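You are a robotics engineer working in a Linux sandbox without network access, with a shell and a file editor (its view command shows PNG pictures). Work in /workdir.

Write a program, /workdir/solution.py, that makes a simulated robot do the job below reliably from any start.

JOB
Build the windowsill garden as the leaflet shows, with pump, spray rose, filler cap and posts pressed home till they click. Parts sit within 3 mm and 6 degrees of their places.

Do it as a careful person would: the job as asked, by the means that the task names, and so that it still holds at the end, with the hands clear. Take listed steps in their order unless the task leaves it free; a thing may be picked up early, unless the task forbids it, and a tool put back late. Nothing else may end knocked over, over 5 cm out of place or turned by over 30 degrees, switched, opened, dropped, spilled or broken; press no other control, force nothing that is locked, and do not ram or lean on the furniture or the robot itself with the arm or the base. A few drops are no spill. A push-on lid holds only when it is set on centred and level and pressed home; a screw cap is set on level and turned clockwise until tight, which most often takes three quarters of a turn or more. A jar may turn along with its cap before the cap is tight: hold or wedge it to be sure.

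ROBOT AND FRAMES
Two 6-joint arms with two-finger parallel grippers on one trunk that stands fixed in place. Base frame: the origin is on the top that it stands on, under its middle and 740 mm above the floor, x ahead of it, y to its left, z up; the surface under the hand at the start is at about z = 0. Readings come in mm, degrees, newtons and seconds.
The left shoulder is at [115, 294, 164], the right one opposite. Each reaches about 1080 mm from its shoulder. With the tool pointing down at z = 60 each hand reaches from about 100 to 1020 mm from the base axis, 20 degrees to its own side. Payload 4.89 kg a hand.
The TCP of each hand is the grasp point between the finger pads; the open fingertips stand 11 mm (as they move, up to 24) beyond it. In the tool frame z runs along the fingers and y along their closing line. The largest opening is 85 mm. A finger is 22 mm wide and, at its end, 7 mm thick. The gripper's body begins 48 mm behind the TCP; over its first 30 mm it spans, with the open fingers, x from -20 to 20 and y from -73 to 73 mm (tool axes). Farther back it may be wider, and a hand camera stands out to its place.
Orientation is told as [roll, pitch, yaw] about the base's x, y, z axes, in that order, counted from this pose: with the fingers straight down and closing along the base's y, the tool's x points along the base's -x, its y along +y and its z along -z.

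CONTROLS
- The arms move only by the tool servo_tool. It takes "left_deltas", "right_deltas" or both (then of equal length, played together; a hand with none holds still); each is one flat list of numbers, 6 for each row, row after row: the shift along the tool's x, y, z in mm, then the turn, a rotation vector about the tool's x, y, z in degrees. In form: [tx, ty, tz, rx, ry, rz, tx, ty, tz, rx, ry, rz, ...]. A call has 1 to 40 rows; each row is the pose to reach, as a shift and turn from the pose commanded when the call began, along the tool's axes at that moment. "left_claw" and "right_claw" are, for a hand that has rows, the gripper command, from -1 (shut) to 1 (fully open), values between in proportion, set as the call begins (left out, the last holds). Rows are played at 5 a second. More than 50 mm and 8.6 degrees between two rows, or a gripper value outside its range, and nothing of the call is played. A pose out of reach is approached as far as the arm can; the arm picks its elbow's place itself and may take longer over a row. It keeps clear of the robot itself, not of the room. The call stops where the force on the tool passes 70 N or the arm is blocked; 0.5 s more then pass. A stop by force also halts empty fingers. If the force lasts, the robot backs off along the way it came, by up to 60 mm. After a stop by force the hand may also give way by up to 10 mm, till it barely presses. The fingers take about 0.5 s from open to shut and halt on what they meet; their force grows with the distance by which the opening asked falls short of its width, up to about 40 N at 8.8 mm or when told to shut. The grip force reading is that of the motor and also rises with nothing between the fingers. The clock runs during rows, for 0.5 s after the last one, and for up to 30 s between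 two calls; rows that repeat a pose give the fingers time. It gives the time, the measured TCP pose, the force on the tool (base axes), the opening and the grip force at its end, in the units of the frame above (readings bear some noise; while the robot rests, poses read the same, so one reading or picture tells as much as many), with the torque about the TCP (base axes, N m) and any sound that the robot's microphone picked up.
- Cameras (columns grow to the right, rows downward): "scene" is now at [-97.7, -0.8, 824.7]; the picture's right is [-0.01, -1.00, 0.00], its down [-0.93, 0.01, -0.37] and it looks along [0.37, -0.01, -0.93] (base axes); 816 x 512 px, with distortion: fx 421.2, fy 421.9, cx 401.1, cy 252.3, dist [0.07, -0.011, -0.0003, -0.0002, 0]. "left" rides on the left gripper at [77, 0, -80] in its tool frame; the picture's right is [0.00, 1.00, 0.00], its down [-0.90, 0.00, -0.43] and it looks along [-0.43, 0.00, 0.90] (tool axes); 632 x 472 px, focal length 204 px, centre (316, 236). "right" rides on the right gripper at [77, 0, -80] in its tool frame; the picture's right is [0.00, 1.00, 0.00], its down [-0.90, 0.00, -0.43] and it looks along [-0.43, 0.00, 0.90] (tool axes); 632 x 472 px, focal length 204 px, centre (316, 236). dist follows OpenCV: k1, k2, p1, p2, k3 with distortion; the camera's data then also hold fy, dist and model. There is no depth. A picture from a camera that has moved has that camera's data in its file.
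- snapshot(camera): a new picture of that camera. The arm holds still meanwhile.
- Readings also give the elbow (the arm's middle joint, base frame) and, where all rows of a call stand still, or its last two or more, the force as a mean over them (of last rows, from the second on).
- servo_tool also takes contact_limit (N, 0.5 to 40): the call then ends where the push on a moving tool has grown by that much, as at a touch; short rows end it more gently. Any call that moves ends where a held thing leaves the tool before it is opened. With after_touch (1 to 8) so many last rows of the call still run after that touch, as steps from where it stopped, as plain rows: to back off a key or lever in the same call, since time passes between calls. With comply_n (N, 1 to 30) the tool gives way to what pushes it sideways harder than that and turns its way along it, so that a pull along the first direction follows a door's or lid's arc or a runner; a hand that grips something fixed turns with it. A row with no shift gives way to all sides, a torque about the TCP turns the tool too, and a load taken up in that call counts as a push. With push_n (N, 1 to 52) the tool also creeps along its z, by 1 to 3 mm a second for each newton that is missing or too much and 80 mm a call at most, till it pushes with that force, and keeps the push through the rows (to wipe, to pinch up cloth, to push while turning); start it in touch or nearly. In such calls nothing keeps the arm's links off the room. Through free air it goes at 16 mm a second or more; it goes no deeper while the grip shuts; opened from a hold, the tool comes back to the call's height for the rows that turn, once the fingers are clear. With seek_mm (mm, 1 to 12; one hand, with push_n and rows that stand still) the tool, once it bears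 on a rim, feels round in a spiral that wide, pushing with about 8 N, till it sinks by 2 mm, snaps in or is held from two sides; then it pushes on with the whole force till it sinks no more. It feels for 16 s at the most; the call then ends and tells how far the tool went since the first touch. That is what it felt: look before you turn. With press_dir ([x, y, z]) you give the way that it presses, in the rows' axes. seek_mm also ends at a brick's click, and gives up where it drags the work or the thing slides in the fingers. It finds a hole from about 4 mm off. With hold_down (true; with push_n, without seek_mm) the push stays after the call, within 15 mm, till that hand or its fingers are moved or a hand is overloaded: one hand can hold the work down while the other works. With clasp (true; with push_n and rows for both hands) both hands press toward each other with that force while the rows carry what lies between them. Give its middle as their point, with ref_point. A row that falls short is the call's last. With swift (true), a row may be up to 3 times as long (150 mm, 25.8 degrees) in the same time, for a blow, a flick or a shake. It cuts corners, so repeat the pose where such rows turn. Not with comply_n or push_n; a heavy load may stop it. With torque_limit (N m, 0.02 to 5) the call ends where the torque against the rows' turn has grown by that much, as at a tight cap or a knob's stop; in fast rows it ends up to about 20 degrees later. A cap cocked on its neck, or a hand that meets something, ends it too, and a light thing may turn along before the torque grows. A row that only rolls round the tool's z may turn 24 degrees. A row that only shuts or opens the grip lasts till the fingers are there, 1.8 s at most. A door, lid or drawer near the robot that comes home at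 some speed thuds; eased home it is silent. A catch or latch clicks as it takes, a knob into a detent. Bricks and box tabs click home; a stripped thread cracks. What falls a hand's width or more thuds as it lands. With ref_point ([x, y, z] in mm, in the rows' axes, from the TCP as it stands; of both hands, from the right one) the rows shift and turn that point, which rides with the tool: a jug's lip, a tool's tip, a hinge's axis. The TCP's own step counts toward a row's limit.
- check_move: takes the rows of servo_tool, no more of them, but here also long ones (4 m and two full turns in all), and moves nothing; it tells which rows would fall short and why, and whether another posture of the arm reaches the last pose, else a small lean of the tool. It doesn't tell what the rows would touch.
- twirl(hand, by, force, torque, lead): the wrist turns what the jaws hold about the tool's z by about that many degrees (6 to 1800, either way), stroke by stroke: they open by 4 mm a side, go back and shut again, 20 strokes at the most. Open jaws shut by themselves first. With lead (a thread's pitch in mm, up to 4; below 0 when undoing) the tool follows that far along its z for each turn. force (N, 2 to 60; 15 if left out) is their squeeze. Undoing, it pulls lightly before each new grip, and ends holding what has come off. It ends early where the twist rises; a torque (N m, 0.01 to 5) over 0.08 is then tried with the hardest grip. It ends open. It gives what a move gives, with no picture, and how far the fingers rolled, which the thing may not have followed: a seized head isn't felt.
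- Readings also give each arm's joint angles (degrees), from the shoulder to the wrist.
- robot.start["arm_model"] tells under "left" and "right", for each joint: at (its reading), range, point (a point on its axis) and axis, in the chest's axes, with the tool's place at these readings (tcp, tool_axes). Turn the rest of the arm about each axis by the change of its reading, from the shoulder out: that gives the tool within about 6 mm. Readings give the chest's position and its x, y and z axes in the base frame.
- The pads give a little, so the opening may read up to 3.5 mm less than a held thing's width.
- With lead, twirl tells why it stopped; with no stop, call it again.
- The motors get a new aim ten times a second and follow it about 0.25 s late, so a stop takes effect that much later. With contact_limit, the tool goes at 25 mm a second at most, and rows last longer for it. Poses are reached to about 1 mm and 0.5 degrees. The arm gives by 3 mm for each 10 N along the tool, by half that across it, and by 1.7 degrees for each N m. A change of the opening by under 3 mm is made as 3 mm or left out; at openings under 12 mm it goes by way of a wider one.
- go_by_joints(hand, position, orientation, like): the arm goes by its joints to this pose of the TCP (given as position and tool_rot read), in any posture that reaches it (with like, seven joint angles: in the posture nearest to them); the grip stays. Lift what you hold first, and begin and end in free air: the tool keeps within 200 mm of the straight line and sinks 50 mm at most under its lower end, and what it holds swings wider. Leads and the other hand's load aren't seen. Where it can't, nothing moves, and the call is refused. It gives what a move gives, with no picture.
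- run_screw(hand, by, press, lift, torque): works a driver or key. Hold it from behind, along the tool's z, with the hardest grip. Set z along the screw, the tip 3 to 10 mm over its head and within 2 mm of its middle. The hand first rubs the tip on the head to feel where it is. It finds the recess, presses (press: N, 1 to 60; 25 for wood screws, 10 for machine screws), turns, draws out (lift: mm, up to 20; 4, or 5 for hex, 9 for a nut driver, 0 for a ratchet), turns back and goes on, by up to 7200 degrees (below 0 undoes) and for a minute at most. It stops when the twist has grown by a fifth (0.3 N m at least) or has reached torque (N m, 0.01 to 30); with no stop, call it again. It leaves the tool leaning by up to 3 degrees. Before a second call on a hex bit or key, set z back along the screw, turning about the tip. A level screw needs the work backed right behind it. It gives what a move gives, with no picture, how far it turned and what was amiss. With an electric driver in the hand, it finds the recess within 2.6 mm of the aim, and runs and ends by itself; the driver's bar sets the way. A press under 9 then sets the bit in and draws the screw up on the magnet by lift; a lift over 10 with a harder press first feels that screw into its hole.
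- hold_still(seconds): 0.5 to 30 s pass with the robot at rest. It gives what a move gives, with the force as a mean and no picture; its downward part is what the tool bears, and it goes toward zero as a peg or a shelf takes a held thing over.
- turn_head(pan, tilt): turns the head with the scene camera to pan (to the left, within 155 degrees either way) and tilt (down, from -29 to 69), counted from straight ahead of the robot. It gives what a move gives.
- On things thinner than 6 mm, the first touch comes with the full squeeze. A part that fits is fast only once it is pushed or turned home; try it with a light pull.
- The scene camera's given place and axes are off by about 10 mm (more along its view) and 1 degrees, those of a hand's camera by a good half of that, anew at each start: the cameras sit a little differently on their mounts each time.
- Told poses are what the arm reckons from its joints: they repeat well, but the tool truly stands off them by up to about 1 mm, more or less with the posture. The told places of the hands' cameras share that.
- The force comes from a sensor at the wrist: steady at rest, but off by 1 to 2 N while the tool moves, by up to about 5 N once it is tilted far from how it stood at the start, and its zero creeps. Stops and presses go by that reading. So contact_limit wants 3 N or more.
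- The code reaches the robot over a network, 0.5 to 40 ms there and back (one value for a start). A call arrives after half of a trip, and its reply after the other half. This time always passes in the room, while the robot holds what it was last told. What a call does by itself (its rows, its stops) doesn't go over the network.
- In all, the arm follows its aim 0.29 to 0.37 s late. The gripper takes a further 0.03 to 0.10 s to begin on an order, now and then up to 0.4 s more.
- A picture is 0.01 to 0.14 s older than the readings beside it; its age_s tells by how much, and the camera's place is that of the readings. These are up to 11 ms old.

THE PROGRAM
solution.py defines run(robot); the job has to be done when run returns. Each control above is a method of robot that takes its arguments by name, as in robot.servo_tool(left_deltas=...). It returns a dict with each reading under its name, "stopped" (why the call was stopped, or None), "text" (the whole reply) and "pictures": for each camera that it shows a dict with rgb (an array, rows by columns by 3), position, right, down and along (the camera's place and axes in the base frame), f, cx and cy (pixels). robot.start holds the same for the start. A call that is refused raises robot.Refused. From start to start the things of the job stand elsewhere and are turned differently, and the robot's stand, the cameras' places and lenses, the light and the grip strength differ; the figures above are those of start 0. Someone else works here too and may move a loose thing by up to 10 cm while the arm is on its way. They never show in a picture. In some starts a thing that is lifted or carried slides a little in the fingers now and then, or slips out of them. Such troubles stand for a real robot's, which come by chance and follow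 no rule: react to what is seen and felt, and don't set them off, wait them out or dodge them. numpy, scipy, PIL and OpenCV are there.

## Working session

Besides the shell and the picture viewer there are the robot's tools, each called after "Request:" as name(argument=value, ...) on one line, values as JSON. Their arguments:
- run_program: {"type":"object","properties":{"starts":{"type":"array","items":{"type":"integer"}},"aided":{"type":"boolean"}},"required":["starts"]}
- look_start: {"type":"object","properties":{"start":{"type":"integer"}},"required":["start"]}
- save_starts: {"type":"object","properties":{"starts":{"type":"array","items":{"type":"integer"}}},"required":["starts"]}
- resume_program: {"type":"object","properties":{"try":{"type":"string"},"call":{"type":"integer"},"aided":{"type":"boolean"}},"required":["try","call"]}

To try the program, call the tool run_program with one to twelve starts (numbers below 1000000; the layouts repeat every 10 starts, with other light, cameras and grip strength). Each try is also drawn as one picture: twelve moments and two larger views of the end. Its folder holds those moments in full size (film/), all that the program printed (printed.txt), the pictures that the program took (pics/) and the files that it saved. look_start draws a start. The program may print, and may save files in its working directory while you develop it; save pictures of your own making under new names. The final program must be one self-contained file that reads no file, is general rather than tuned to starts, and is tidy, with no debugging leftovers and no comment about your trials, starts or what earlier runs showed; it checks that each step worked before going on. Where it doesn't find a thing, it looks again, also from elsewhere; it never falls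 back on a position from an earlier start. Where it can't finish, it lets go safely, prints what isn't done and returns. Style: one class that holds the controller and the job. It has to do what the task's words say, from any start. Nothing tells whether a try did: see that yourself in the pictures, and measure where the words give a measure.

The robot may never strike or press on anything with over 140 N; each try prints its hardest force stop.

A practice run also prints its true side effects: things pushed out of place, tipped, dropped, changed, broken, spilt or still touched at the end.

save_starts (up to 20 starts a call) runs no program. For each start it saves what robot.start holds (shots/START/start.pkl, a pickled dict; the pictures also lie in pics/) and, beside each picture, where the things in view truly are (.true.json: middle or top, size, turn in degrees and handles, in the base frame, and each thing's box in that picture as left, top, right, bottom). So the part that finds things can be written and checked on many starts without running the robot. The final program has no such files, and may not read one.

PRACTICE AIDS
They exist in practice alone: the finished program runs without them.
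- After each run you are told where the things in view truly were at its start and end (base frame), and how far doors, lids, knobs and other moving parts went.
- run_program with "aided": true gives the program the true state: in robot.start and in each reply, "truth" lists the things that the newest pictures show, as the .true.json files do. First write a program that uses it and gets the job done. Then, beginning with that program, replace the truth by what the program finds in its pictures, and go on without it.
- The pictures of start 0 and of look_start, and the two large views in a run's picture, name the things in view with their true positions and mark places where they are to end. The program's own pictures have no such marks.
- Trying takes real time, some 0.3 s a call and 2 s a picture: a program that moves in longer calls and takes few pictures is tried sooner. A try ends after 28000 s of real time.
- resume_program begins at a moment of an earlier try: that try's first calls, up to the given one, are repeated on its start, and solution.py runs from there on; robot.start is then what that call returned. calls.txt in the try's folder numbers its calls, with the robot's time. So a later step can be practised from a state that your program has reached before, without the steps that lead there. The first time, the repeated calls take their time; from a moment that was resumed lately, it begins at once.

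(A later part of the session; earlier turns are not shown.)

```bash
cd /workdir; ls src dev; wc -l src/*
```

```text
dev:
__pycache__
bench.pkl
brief.py
build.sh
cal0.pkl
cal1.pkl
cal2.pkl
cal3.pkl
cal4.pkl
cal5.pkl
cal6.pkl
cal7.pkl
cal8.pkl
cal9.pkl
calB.py
e1.py
e2.py
e3.py
e4.py
e5.py
e6.py
e7.py
e8.py
ed.py
f.sh
final.sh
garden.py
garden_v20.py
harness.py
hb.py
lib.py
m1.png
m2.png
meas.py
mkbench.py
mkworld.py
mont.py
mount3.pkl
o1
o2
sheet.py
solution_v22.py
t1.py
t10.py
t11.py
t12.py
t13.py
t14.py
t15.py
t16.py
t17.py
t18.py
t19.py
t2.py
t20.py
t21.py
t22.py
t23.py
t24.py
t25.py
t26.py
t27.py
t28.py
t29.py
t3.py
t30.py
t31.py
t32.py
t33.py
t34.py
t35.py
t36.py
t37.py
t38.py
t39.py
t4.py
t40.py
t41.py
t42.py
t43.py
t44.py
t45.py
t46.py
t47.py
t48.py
t49.py
t5.py
t50.py
t51.py
t52.py
t53.py
t54.py
t55.py
t56.py
t57.py
t6.py
t7.py
t8.py
t9.py
world0.pkl
world1.pkl
world2.pkl
world3.pkl
world4.pkl
world5.pkl
world6.pkl
world7.pkl
world8.pkl
world9.pkl

src:
00_head.py
05_math.py
07_shapes.py
08_parts.py
10_class.py
20_arm.py
30_motion.py
40_vision.py
45_detect.py
50_world.py
55_survey.py
60_grasp.py
70_handle.py
    44 src/00_head.py
    99 src/05_math.py
    71 src/07_shapes.py
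   129 src/08_parts.py
    18 src/10_class.py
   164 src/20_arm.py
   107 src/30_motion.py
   266 src/40_vision.py
   227 src/45_detect.py
    84 src/50_world.py
   230 src/55_survey.py
   131 src/60_grasp.py
   369 src/70_handle.py
  1939 total
```

```bash
cd /workdir; cat dev/build.sh dev/final.sh; cat dev/harness.py; cat /tmp/solution_stub.py
```

```text
#!/bin/bash
cd /workdir; cat src/[0-9]*.py > dev/garden.py; python3 -m py_compile dev/garden.py; wc -l dev/garden.py
#!/bin/bash
cd /workdir; dev/build.sh; cp dev/garden.py solution.py; printf '\n\ndef run(robot):\n    GardenBuilder(robot).build()\n' >> solution.py; python3 -m py_compile solution.py
import sys, os; sys.path.insert(0,'/workdir/dev')
os.environ.setdefault('OMP_NUM_THREADS','1'); os.environ.setdefault('OPENBLAS_NUM_THREADS','1')
import pickle, time, resource
from garden import *
import garden as G
cv2.setNumThreads(1)
class Counter:
    """counts robot calls and remembers the newest truth"""
    def __init__(s,robot): s._r=robot; s.n=0; s.truth=None; s.start=robot.start; s.Refused=robot.Refused; s.f=open('replies.txt','w')
    def __getattr__(s,name):
        f=getattr(s._r,name)
        def call(**k):
            s.n+=1; r=f(**k); s.truth=r.get('truth',s.truth)
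            if name not in('snapshot',): print('#',s.n,name,{a:(b if not a.endswith('deltas') else (len(b)//6,b[-6:])) for a,b in k.items()},'\n',r.get('text'),file=s.f,flush=True)
            return r
        return call
class Rec(GardenBuilder):
    def __init__(s,robot):
        super().__init__(Counter(robot)); s.nviews=0; s.t0=time.time(); s.tag=''; s.logf=open('log.txt','w'); s.vf=open('views.seq','wb')
    def log(s,*a):
        print(f"[{s.robot.n} t{s.state['time']:.0f}]",*[np.round(x,2) if isinstance(x,(float,np.floating,np.ndarray)) else x for x in a],file=s.logf,flush=True)
    def snap(s,hand):
        v=super().snap(hand); v.truth=s.robot.truth; v.tag=s.tag; v.time=s.state['time']; v.index=s.nviews; v.call=s.robot.n; s.nviews+=1
        d=dict(vars(v)); d['maps']={}; d['rgb']=None; d['things']=[(t.kind,t.pose.copy()) for t in s.things]; d['mount']=dict(s.mount); pickle.dump(d,s.vf); s.vf.flush(); return v
    def dump(s,name='state.pkl'):
        pickle.dump(dict(mount=s.mount,tone=s.table_tone,things=[{k:v for k,v in vars(t).items() if k!='form'} for t in s.things],call=s.robot.n,state={k:v for k,v in s.state.items() if k!='pictures'}),open(name,'wb'))
    def restore(s,path):
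        d=pickle.load(open(path,'rb')); restore(s,d)
    def usage(s):
        u=resource.getrusage(resource.RUSAGE_SELF); return f"sim {s.state['time']:.0f}s real {time.time()-s.t0:.0f}s cpu {u.ru_utime:.0f}s mem {u.ru_maxrss//1024}MB calls {s.robot.n} pics {s.nviews}"
def restore(s,d):
    s.mount=d['mount']; s.table_tone=d['tone']; s.things=[SimpleNamespace(form=SHAPES[t['kind']],**{'fallen':False,**t}) for t in d['things']]
    s.tank=s.all_of('tank')[0]; s.table=s.all_of('table')[0]
def short(x):
    if isinstance(x,SimpleNamespace):
        if hasattr(x,'kind'): return f"<{x.kind} {x.pose[:3,3].round(1)}>"
        if hasattr(x,'rgb'): return f"v{getattr(x,'index','?')}"
        if hasattr(x,'held'): return f"[{x.hand} c{x.cost:.1f} {'seat' if x.seated else 'relay'} w{x.width} held{untwist(inverse(DOWNWARD)@x.held).round(1)} end{x.end[:3,3].round(0)}]"
        return 'ns'
    if isinstance(x,np.ndarray): return str(untwist(x).round(2)) if x.shape==(4,4) else (str(x.round(1)) if x.size<=6 else f'arr{x.shape}')
    if isinstance(x,(float,np.floating)): return f'{x:.2f}'
    if isinstance(x,(list,tuple)): return '('+' '.join(short(y) for y in x[:6])+')'
    return str(x)
def traced(name):
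    f=getattr(GardenBuilder,name)
    def w(s,*a,**k):
        d=s.depth=getattr(s,'depth',0)+1; old=s.tag; s.tag=name
        r='RAISED'
        try: r=f(s,*a,**k)
        finally: s.depth=d-1; s.tag=old; s.log('  '*d+name,*[short(x) for x in a],'->',short(r))
        return r
    setattr(Rec,name,w)
np.set_printoptions(suppress=True,linewidth=200)
for n in ('install take confirm note_grip register carry_to set_down insert hunt find_small look_at lose find_large find_workplace press push_on lid_on_top leaning in_seats verify recover seek seek_garden put_back lower preview catches find_seat').split():
    if hasattr(GardenBuilder,n): traced(n)
_fit=GardenBuilder.fit
def fit(s,views,pose,form,*a,**k):
    r=_fit(s,views,pose,form,*a,**k)
    if hasattr(form,'middle') and s.tag in('note_grip','register','insert','confirm','verify','find_seat','preview','seek_garden'):
        kind=[n for n in SHAPES if SHAPES[n] is form]; ax=a[3] if len(a)>3 else np.eye(4)
        d=ax[:3,:3].T@(carry(r[0],[form.middle])[0]-carry(pose,[form.middle])[0]); rot=ax[:3,:3].T@untwist(r[0]@inverse(pose))[3:]
        s.log('  '*(s.depth+1)+'fit',*kind,short(views),'moved',d,rot,'sup',r[1])
    return r
Rec.fit=fit
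def check_grip(s,thing,plan,view):
    before=view.tool@plan.held; GardenBuilder.check_grip(s,thing,plan,view); f=thing.form
    dm=s.pads(view)[:3,:3].T@(carry(thing.pose,[f.middle])-carry(before,[f.middle]))[0]
    sup=[s.support([s.match_edges(view,p,plan.seen,1.5,s.screens(view,thing))]) for p in(before,thing.pose)]
    s.log('  '*(s.depth+1)+'check_grip',short(view),np.array(sup))
    if norm(dm)>0.01: s.log('NOTE slid',dm.round(1),round(norm(untwist(thing.pose@inverse(before))[3:]),1))
Rec.check_grip=check_grip
_play=GardenBuilder.play
def play(s,hand,poses,opening=None,**o):
    r=_play(s,hand,poses,opening,**o); e=s.tool(hand)[:3,3]-poses[-1][:3,3]
    if r or o or opening is not None or norm(e)>1.5: s.log('  '*(getattr(s,'depth',0)+1)+'play',hand[0],len(poses),opening,o,'err',e,'F',s.load(hand),'gap',s.opening(hand),s.state[hand+'_gripper_force'],(r or '')[29:75] or r or '',s.state.get('heard') or '')
    return r
Rec.play=play
_attempt=GardenBuilder.attempt
def attempt(s,thing,plan,host):
    s.tries=getattr(s,'tries',0)+1
    if s.tries>s.most: raise RuntimeError('too many attempts')
    return _attempt(s,thing,plan,host)
Rec.attempt=attempt; Rec.most=7
_add=GardenBuilder.add
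def add(s,kind,pose,fallen=False):
    if s.tank is not None and s.tank.seat is not None and (fallen or kind in('deck','bar','post')):
        m=carry(pose,[SHAPES[kind].middle])[0]; T=[t for v in s.views for t in getattr(v,'truth',None) or [] if kind in t['name'] and norm(t['centre']-m)<45]
        s.log('NOTE found',kind,m.round(),f'tilt{tilt_of(pose):.0f}',*[f"true{t['centre']}t{t['tilt']}" for t in T[-1:]])
    return _add(s,kind,pose,fallen)
Rec.add=add
class Clumsy(Rec):
    """fault injection: lets each step's part go once on its way"""
    most=9; kinds=SMALL_PARTS+('post',); chance=1.0
    def install(s,kind,*a):
        s.rng=getattr(s,'rng',None) or np.random.default_rng(int(time.time()*1000)%100000)
        s.armed=kind in s.kinds and s.rng.random()<(s.chance if SHAPES[kind].count==4 else 1); return Rec.install(s,kind,*a)
    def play(s,hand,poses,opening=None,**o):
        if s.tag=='carry_to' and s.armed and s.carried:
            s.armed=False; k=s.rng.integers(0,len(poses)-1); w=s.opening(hand)
            if k: Rec.play(s,hand,poses[:k])
            Rec.play(s,hand,poses[k:k+3],min(w+8,85)); s.log('NOTE let fall at',carry(inverse(s.tank.pose),[s.tool(hand)[:3,3]])[0].round())
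            raise InterruptedError('test')
        return Rec.play(s,hand,poses,opening,**o)
def job(robot,*a,**k):
    import traceback
    try: job_(robot,*a,**k)
    except Exception as e:
        traceback.print_exc(file=open('crash.txt','w')); print('CRASH',repr(e)[:150])
def job_(robot,first=0,last=99,resume=None,cls=Rec,only=None):
    g=cls(robot); fails=0
    if resume: g.restore(resume)
    else:
        ok=g.survey(); print('survey',ok,g.usage(),[k for k in SHAPES if g.missing(k)])
    for k,step in list(enumerate(STEPS))[first:last]:
        if only and k not in only: continue
        g.dump(f'state{k}.pkl'); g.log('STEP',k,*step); g.tries=0
        try: ok=g.install(*step)
        except RuntimeError: ok=False
        if not ok:
            print('FAILED step',k,step); g.log('NOTE FAILED')
            if cls is Rec or step[0] in('pump','deck') or fails>1: break
            fails+=1; SHAPES[step[0]].count=len(g.all_of(step[0])); g.ghosts=[]
        for t in g.robot.truth or []:
            c=carry(inverse(g.tank.pose),[t['centre']])[0]
            if t['name'].split()[-1]==step[0] and norm(c[:2]-step[2][:2])<25: g.log('TRUTH',t['name'],c,t['foot_top_z'],'tilt',t['tilt'],'yaw',wrap(t['yaw']-heading(g.tank.pose)))
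    for h in HANDS: g.park(h)
    g.dump(); print(g.usage())
import sys; sys.path.insert(0,'/workdir/dev')
from harness import *
def run(robot): job(robot)
```

```bash
cd /workdir/src; cat 00_head.py 05_math.py 07_shapes.py 08_parts.py 10_class.py
```

```text
"""Builds the windowsill garden with two arms, guided by the hand cameras and the wrist forces.

Lengths are in mm, angles in degrees, forces in N. A pose is a 4 x 4 matrix.
"""
from itertools import permutations, product
from types import SimpleNamespace

import cv2
import numpy as np
from scipy.optimize import least_squares
from scipy.spatial.transform import Rotation

HANDS = ('left', 'right')
UP = np.array([0.0, 0.0, 1.0])

# The right arm; the left one is its mirror image.
SHOULDER = np.array([60.0, -420.0, 163.9])
UPPER_ARM, FOREARM, WRIST_SIDE, WRIST_LINK, HAND_LENGTH = 425.0, 392.0, 134.0, 100.0, 242.1
JOINT_LOW = np.array([-166.0, -91.0, 9.0, -62.0, 14.0, -171.0])
JOINT_HIGH = np.array([166.0, 108.0, 158.0, 269.0, 166.0, 171.0])
JOINT_WEIGHT = np.array([1.0, 1.0, 0.7, 0.4, 0.4, 0.25])
PARKED = np.array([-25.0, -25.0, 80.0, 55.0, 90.0, -25.0])
PARKINGS = [PARKED + [turned, 0, 0, 0, 0, 0] for turned in (0, -50, 50)]
DOWNWARD = np.diag([-1.0, 1.0, -1.0, 1.0])
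FULL_OPENING = 85.0
CAMERA, PALM = np.array([77.0, 0.0, -80.0]), np.array([0.0, 0.0, -65.0])  # in the tool frame
SIGHT = np.array([-0.309, 0.0, 0.951])  # a line of sight that passes well clear of the fingers
TRAVEL_MARGIN = 12.0
OUT_OF_REACH = 'out of reach'
TABLE = np.array([625.0, 476.0])  # half its length and depth
PART_HEIGHT = 66.0  # travel stays above loose parts, wherever they are
SURE, PRESENT = 0.6, 0.42  # the scores from which a new sighting is believed, and a thing counts as still there

CLOSE = 370.0  # the range within which a picture tells the small parts apart
HOVER = 95.0  # how far above a grasp the hand comes to look
PLAY, RELEASE = 14.0, 8.0  # how much wider than a part the fingers open to take it and to let it go
RELAY = 5.0  # the cost of setting a part down for a new grip
SPOT_TURNS = 12
BEYOND = 5.0  # how far past its expected end the hand feels for a contact
GIVE = np.array([0.15, 0.15, 0.3])  # of the arm along the tool's axes, in mm per N
# Where a part is tried, along the tool's x and y; the camera is least sure of x.
PROBES = sorted(((x + 0.55 * (row % 2), 0.9 * row) for x in np.arange(-3, 4) * 1.1 for row in range(-2, 3)),
                key=lambda probe: np.hypot(probe[0], 1.5 * probe[1]))[:16]


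def shift(x=0.0, y=0.0, z=0.0):
    pose = np.eye(4)
    pose[:3, 3] = x, y, z
    return pose


def turn(axis, degrees):
    """The turn about 'x', 'y' or 'z'; an array of angles gives a stack of poses."""
    angle = np.radians(degrees)
    i, j = {'x': (1, 2), 'y': (2, 0), 'z': (0, 1)}[axis]
    pose = np.broadcast_to(np.eye(4), np.shape(angle) + (4, 4)).copy()
    pose[..., i, i] = pose[..., j, j] = np.cos(angle)
    pose[..., j, i] = np.sin(angle)
    pose[..., i, j] = -np.sin(angle)
    return pose


def twist(six):
    """The pose given by a shift and a rotation vector."""
    pose = shift(*six[:3])
    pose[:3, :3] = Rotation.from_rotvec(six[3:], degrees=True).as_matrix()
    return pose


def untwist(pose):
    return np.r_[pose[:3, 3], Rotation.from_matrix(pose[:3, :3]).as_rotvec(degrees=True)]


def flat_poses(x, y, yaw, z=0.0):
    """Upright poses; arrays give a stack of them."""
    x, y, yaw, z = np.broadcast_arrays(x, y, yaw, z)
    poses = turn('z', yaw)
    poses[..., 0, 3], poses[..., 1, 3], poses[..., 2, 3] = x, y, z
    return poses


def inverse(pose):
    return np.linalg.inv(pose)


def carry(pose, points):
    """Points moved by a pose, or by each of a stack of poses."""
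    return np.asarray(points, float) @ np.swapaxes(pose[..., :3, :3], -1, -2) + pose[..., None, :3, 3]


def heading(pose):
    return np.degrees(np.arctan2(pose[1, 0], pose[0, 0]))


def tilt_of(pose):
    return np.degrees(np.arccos(np.clip(pose[2, 2], -1, 1)))


def wrap(degrees):
    return (degrees + 180.0) % 360.0 - 180.0


def norm(vectors):
    return np.linalg.norm(vectors, axis=-1)


def balls(start, end, radius, count):
    """A row of balls (x, y, z, radius)."""
    return np.c_[np.linspace(start, end, count), np.full(count, radius)]


def block(x, y, half_x, half_y, bottom, top, radius=0.0):
    """An upright box, grown sideways by radius: x, y, yaw, half sizes, radius, bottom, top."""
    return [x, y, 0.0, half_x, half_y, radius, bottom, top]


def drum(radius, bottom, top, x=0.0, y=0.0):
    return block(x, y, 0.0, 0.0, bottom, top, radius)


def distance_to_blocks(points, blocks):
    """The distance of each point to each block; below zero inside."""
    x, y, yaw, half_x, half_y, radius, bottom, top = np.asarray(blocks, np.float32).T
    px, py, pz = (np.asarray(points[..., k, None], np.float32) for k in range(3))
    cos, sin = np.cos(np.radians(yaw)), np.sin(np.radians(yaw))
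    u = np.abs((px - x) * cos + (py - y) * sin) - half_x
    v = np.abs((py - y) * cos - (px - x) * sin) - half_y
    side = np.sqrt(np.maximum(u, 0) ** 2 + np.maximum(v, 0) ** 2) + np.minimum(np.maximum(u, v), 0) - radius
    height = np.maximum(bottom - pz, pz - top)
    return np.sqrt(np.maximum(side, 0) ** 2 + np.maximum(height, 0) ** 2) + np.minimum(np.maximum(side, height), 0)


def gap_between(centres_a, radii_a, centres_b, radii_b):
    """The least gap between two sets of balls, for each entry of a stack."""
    squared = ((centres_a ** 2).sum(-1)[..., None] + (centres_b ** 2).sum(-1)[..., None, :]
               - 2 * centres_a @ np.swapaxes(centres_b, -1, -2))
    return (np.sqrt(np.maximum(squared, 0)) - radii_a[:, None] - radii_b).min(axis=(-1, -2))


def fingertip(opening):
    """How far the fingertips stand beyond the TCP."""
    return np.sqrt(57.5 ** 2 - (opening / 2 - 5.5) ** 2) - 33.0



def circle(radius, z, x=0.0, y=0.0, start=0.0, end=360.0):
    """Points along an arc, each with its direction."""
    count = int(np.clip(radius * (end - start) / 150, (end - start) / 20, 48))
    angle = np.radians(start + (np.arange(count) + 0.5) / count * (end - start))
    cos, sin = np.cos(angle), np.sin(angle)
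    return np.c_[x + radius * cos, y + radius * sin, z + 0 * cos, -sin, cos, 0 * cos]


def line(start, end):
    """Points along a straight edge, each with its direction."""
    start, span = np.array(start, float), np.subtract(end, start)
    count = int(np.clip(norm(span) / 3, 3, 30))
    along = (np.arange(count)[:, None] + 0.5) / count
    return np.c_[start + along * span, np.tile(span / norm(span), (count, 1))]


def rectangle(half_x, half_y, z, corner=1.0, x=0.0, y=0.0):
    """The straight parts of a level rectangle."""
    a, b = half_x - corner, half_y - corner
    edges = [line([x - a, y + side * half_y, z], [x + a, y + side * half_y, z]) for side in (-1, 1)]
    edges += [line([x + side * half_x, y - b, z], [x + side * half_x, y + b, z]) for side in (-1, 1)]
    return np.concatenate(edges)


def cuboid(half_x, half_y, bottom, top, corner=1.0):
    uprights = [line([a * half_x, b * half_y, bottom + corner], [a * half_x, b * half_y, top - corner])
                for a in (-1, 1) for b in (-1, 1)]
    return np.concatenate([rectangle(half_x, half_y, z, corner) for z in (bottom, top)] + uprights)


def rolled(angles, half_x, y, z):
    return np.concatenate([turn('x', angles) @ shift(half_x, side * y, -z) for side in (-1, 1)])


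def colour_of(form, pose):
    """Bare metal has a colour only as it lies and mirrors the light from above."""
    return None if form.colour == 'metal' and abs(pose[2, 2]) > 0.9 else form.colour


def shape(edges, blocks=(), cones=(), **more):
    """A thing as it stands upright on the origin.

    edges are its sharp edges, blocks fill it, cones are its round sides (radius and z, below and above).
    pieces span the convex parts that have its colour, marks are the edges by which it is searched for, ends those
    that place a long thing lengthwise, and rests are the turns that lay it down in the ways it can rest.
    rolls are poses of a long thing in which one of its edges runs from the origin along x.
    A hollow thing hides none of its edges.
    """
    blocks = list(blocks)
    for low_radius, bottom, high_radius, top in cones:
        slices = int(abs(high_radius - low_radius) / 1.5) + 1
        radii, levels = np.linspace(low_radius, high_radius, slices + 1), np.linspace(bottom, top, slices + 1)
        blocks += [drum(min(radii[k:k + 2]), levels[k], levels[k + 1]) for k in range(slices)]
    edges = np.concatenate(edges)
    form = SimpleNamespace(edges=edges, blocks=np.array(blocks, float), cones=cones, hollow=False, colour=None,
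                           pieces=[edges], marks=edges, ends=(), rolls=(), rests=[], count=1, round=bool(cones))
    vars(form).update(more)
    form.pieces = [piece[:, :3] for piece in form.pieces]
    form.paint = np.concatenate(form.pieces)
    form.middle = form.paint.mean(0)
    hull = np.r_[edges[:, :3], form.paint]
    form.stances = [np.eye(4)] + [shift(*-carry(rest, [form.middle])[0, :2], -carry(rest, hull)[:, 2].min()) @ rest
                                  for rest in form.rests]
    sides = [line(turn('z', angle)[:3, :3] @ [cone[0], 0, cone[1]], turn('z', angle)[:3, :3] @ [cone[2], 0, cone[3]])[:, :3]
             for cone in cones for angle in (0, 120, 240)]
    hull, form.skin = np.concatenate([hull] + sides), hull[:1]
    while len(form.skin) < 48:
        form.skin = np.r_[form.skin, hull[None, norm(hull[:, None] - form.skin).min(1).argmax()]]
    return form


def tank_shape():
    """The label is on the side toward -y; four ribs on the floor guide the pump."""
    edges = [rectangle(140, 70, 68, 14), rectangle(137.4, 67.4, 68, 12)]
    blocks = [block(0, 0, 140, 70, 0, 5)]
    for side in (-1, 1):
        edges += [circle(12.5, 50, side * 153, 0, -40 - side * 90, 220 - side * 90), circle(7, 50, side * 153),
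                  rectangle(2, 12, 9, 0.5, x=side * 24.7), rectangle(8, 2, 9, 0.5, y=side * 18.5)]
        blocks += [block(0, side * 68.5, 136, 1.5, 0, 68), block(side * 138.5, 0, 1.5, 66, 0, 68),
                   drum(12.5, 15, 50, side * 153)]
    marks = np.r_[rectangle(138.7, 68.7, 68, 14)[1::4], circle(8, 50, 153)[::5], circle(8, 50, -153)[::5]]
    label = np.array([(x, -70.5, z) for x in range(-100, 101, 25) for z in (25, 47)])
    return shape(edges, blocks, marks=marks, colour='green', pieces=[label])


def deck_shape():
    """The dipstick's hole is toward -y, the filler neck toward y."""
    holes = [circle(21, 12, x, y) for x, y in POD_PLACES]
    edges = [rectangle(140, 70, 12), circle(6.5, 12, 0, -44), circle(9.5, 22, 0, 44), rectangle(26.5, 6, 32)]
    blocks = [block(0, 0, 140, 70, 0, 12), block(0, 0, 26.5, 6, 12, 32), drum(11, 12, 22, 0, 44)]
    return shape(edges + holes, blocks, marks=np.r_[edges[0][2::5], np.concatenate(holes)[::4]], colour='green',
                 pieces=[np.r_[edges[0], rectangle(140, 70, 6)]], rolls=rolled(np.arange(-42, 43, 6), 140, 70, 12))


def bar_shape():
    stripe, holes = rectangle(140, 6.8, 16), np.r_[circle(4.2, 16, -153), circle(4.2, 16, 153)]
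    top = np.r_[rectangle(166, 19, 16), stripe]
    return shape([cuboid(166, 19, 0, 16), stripe, holes], [block(0, 0, 166, 19, 0, 16)], colour='green', pieces=[stripe],
                 marks=top[::2], ends=np.r_[top[top[:, 3] == 0], holes], rolls=rolled(np.arange(-40, 41, 20), 140, 6.8, 16))


def post_shape():
    """The flat foot goes into the tank, the pin into the bar."""
    rims = np.r_[circle(6.3, 0), circle(6.9, 148), circle(2.5, 163)]
    sides = [line([x, y, 0], [x, y, 148])[::3] for x, y in circle(6.9, 0)[::4, :2]]
    return shape([rims], cones=[(6.9, 0, 6.9, 148), (3.7, 148, 3.7, 161)], marks=np.concatenate(sides), ends=rims,
                 pieces=[rims[:36]], rolls=rolled(np.arange(0, 180, 60), 0, 6, 0) @ turn('y', 90),
                 rests=[turn('y', 90)], colour='metal', count=2)


def leaflet_shape():
    """The sheet's foot lies along x; it leans back toward y."""
    corners = np.array([[-211, 0, 0], [211, 0, 0], [211, 150.7, 266], [-211, 150.7, 266]], float)
    edges = np.concatenate([line(corners[k - 1], corners[k]) for k in range(4)])
    blocks = [block(0, (z * 0.566 + 193) / 2, 211, (193 - z * 0.566) / 2, z, z + 19) for z in np.arange(14) * 19]
    return shape([edges], blocks, marks=edges[1::3], hollow=True)


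def table_shape():
    """The table with what adjoins it: a bench with plants at one end, and a leaning board behind it."""
    blocks = [block(-925, 0, 300, 1500, 0, 165), block(-1000, 0, 250, 1500, 165, 330),
              block(-250, 640, 20, 25, 0, 240), block(250, 640, 20, 25, 0, 240), block(0, 1100, 600, 400, 0, 200)]
    blocks += [block(0, 690 - (z - 140) * 0.3, 292, 18, z, z + 42) for z in range(160, 400, 42)]
    return shape([rectangle(*TABLE, 0, 20)], blocks, hollow=True)


def turned_shape(cones, lines=(), lean=0.0, painted=0, **more):
    """A round thing. lean is how its axis slopes when it lies; its colour begins with the cone painted."""
    rims = [[circle(cone[0], cone[1]), circle(cone[2], cone[3])] for cone in cones]
    edges = [rims[0][0]] * (len(cones) > 1) + rims[-1] + [circle(*rim) for rim in lines]
    return shape(edges, cones=cones, pieces=[np.concatenate(pair) for pair in rims[painted:]],
                 rests=[turn('y', 90 - lean), turn('y', 180)], **more)


POST_FOOT = 26.0
POD_PLACES = [(x, y) for x in (-98, 98) for y in (-33, 33)]
SHAPES = {
    'table': table_shape(), 'tank': tank_shape(), 'deck': deck_shape(), 'leaflet': leaflet_shape(), 'bar': bar_shape(),
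    'holder': shape([cuboid(75, 25, 0, 32)] + [circle(6.1, 32, x) for x in (-50, 0, 50)], [block(0, 0, 75, 25, 0, 32)],
                    marks=cuboid(75, 25, 0, 32)[::4]),
    'post': post_shape(),
    'pump': shape([cuboid(21.4, 15.4, 0.5, 27.5, 2), circle(4.3, 39.6)], [block(0, 0, 21.4, 15.4, 0.5, 27.5)],
                  [(4.4, 28, 4.4, 39.6)], colour='black', pieces=[cuboid(21.4, 15.4, 0.5, 27.5, 0)],
                  rests=[turn('x', 90), turn('y', 90), turn('y', 145)], round=False),
    'rose': turned_shape([(9.3, 0, 9.3, 16.5), (14, 16.5, 14, 22.7)], lean=16, colour='blue',
                         blocks=[drum(11, 22, 25)]),
    'cap': turned_shape([(15.4, 0, 15.4, 17.5)], colour='yellow'),
    'dipstick': turned_shape([(5.9, 0, 5.9, 56), (10.5, 56, 10.5, 68)], lean=4.7, painted=1, colour='red'),
    'basket': turned_shape([(15, 0, 18.5, 33.7), (24.25, 33.7, 24.25, 45.5)], [(19.9, 45.5)], 15, colour='black', count=4),
    'pod': turned_shape([(13.3, 0, 16.7, 52.4)], lean=3.7, colour='brown', count=4, blocks=[drum(10, 52, 64)]),
    'dome': turned_shape([(27.6, 0, 27.6, 43)], count=4)}
# For parts that look much the same when they are turned over or round: that turn, and the marks that tell it.
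TELLING = {'deck': (turn('z', 180), shape([circle(6.5, 12, 0, -44), circle(9.5, 22, 0, 44)], SHAPES['deck'].blocks)),
           'cap': (shift(z=17.5) @ DOWNWARD, shape([circle(11.4, 0)], SHAPES['cap'].blocks)),
           'dome': (shift(z=43) @ DOWNWARD, shape([circle(27.6, 2)], SHAPES['dome'].blocks, colour='green')),
           'pump': (shift(z=28) @ DOWNWARD, shape([circle(4.3, 39.6)], SHAPES['pump'].blocks, SHAPES['pump'].cones)),
           'post': (shift(z=156) @ DOWNWARD, shape([SHAPES['post'].ends], SHAPES['post'].blocks, SHAPES['post'].cones[1:]))}
POST_TOPS = shape([circle(radius, z, x) for x in (-153, 153) for radius, z in ((6.6, 0), (3.9, 12))],
                  [drum(radius, bottom, top, x) for x in (-153, 153) for radius, bottom, top in ((6.9, -99, 0), (3.4, 0, 14))])
SMALL_PARTS = ('rose', 'dipstick', 'cap', 'pod', 'basket', 'pump', 'dome')
RIVALS = {'pump': 'basket', 'basket': 'pump', 'cap': 'pod'}  # parts of much the same colour

# How each part is taken, the best way first: its width there, the middle of the grip (x, z), how far the fingertips reach
# past that, and the part's axis along which the fingers close (None for a round part).
GRIPS = {'pump': [(32, 0, 17, 7, 1), (44, 0, 17, 7, 0), (39.6, 0, 20, 7, 2)],
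         'rose': [(28, 0, 19.5, 9, None), (25, 0, 12.5, 9, 2), (18.6, 0, 5, 3, None)],
         'deck': [(12, 0, 24, 9, 1)],
         'cap': [(31, 0, 11, 6, None), (17.5, 0, 9, 9, 2)],
         'dipstick': [(21, 0, 62, 3.5, None), (69, 0, 34.5, 5, 2)],
         'basket': [(48.5, 0, 40, 3.5, None), (46, 0, 23, 17, 2)],
         'pod': [(33, 0, 50, 4, None), (30, 0, 22, 4, None)],
         'dome': [(55, 0, 32, 10, None), (43, 0, 21.5, 0, 2)],
         'post': [(13.8, 0, 128, 14, None), (13.8, 0, 80, 4, None), (13.8, 0, 25, 4, None)],
         'bar': [(38, x, 9, 6, 1) for x in (0, -35, 35)]}
SEAT_TILT = {'dome': 16, 'post': 65, 'dipstick': 65, 'deck': 35}
SQUEEZE = {'pod': 3.0, 'dome': 3.5, 'basket': 4.0}  # how far under its width a frail part is gripped
# How far each part goes into its seat, and how much of that may be left when it first bears.
ENTRY = {'pump': (6, 2.3), 'rose': (12, 8), 'deck': (7, 2.3), 'cap': (9, 5), 'dipstick': (55, 50), 'basket': (34, 25),
         'pod': (43, 35), 'dome': (12, 4), 'post': (POST_FOOT, 20), 'bar': (16, 3)}
LONG_PARTS = ('deck', 'bar')  # they hide their seats, and swing in the fingers when one end bears
CLICKING = ('pump', 'rose', 'cap', 'post')
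LOOSE_FITS = ('basket', 'pod', 'dome')  # their seats don't centre them
SYMMETRY = {'pump': 180, 'bar': 180, 'deck': 360}

# Ranges of red over green and of blue over both, as logarithms of ratios to the table's.
COLOURS = {'blue': [(-3, 0.1), (0.3, 3)], 'green': [(-3, -0.2), (-1, 0.0)], 'red': [(0.6, 3), (-3, 0)],
           'yellow': [(-0.2, 0.75), (-3, -0.3)], 'brown': [(-0.1, 0.85), (-1.3, -0.33)],
           'black': [(-0.25, 0.6), (-0.3, 0.4)], 'metal': [(0.1, 3), (-0.1, 3)]}
MAST = np.array([drum(45, 0, 70), block(-27, -10, 97, 35, 60, 100)]
                + [drum(22, z, z + 40, -14 - (z - 80) * 0.2) for z in range(100, 900, 40)])

# The leaflet's steps: the part, what it is seated on, and its place in the tank's frame.
DECK_TOP = 73.0
STEPS = ([('pump', 'tank', (0, 0, 6)), ('rose', 'pump', (0, 0, 34)), ('deck', 'tank', (0, 0, DECK_TOP - 12)),
          ('cap', 'deck', (0, 44, DECK_TOP + 1)), ('dipstick', 'deck', (0, -44, DECK_TOP - 55))]
         + [(kind, host, (x, y, DECK_TOP + z)) for kind, host, z in
            (('basket', 'deck', -34), ('pod', 'basket', -31), ('dome', 'basket', 0)) for x, y in POD_PLACES]
         + [('post', 'tank', (x, 0, 50 - POST_FOOT)) for x in (-153, 153)] + [('bar', 'tank', (0, 0, 172))])

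class GardenBuilder:
    def __init__(self, robot):
        self.robot = robot
        self.state = robot.start
        self.aim = {hand: self.tool(hand) for hand in HANDS}
        self.unloaded = {hand: self.force(hand) for hand in HANDS}
        self.random = np.random.default_rng(0)
        self.mount = {hand: np.eye(4) for hand in HANDS}
        self.table_tone = {}
        self.things = []
        self.ghosts = []
        self.carried = None
        self.heard = ''
        self.views = []
        self.sought = []
        self.table = self.tank = None
```

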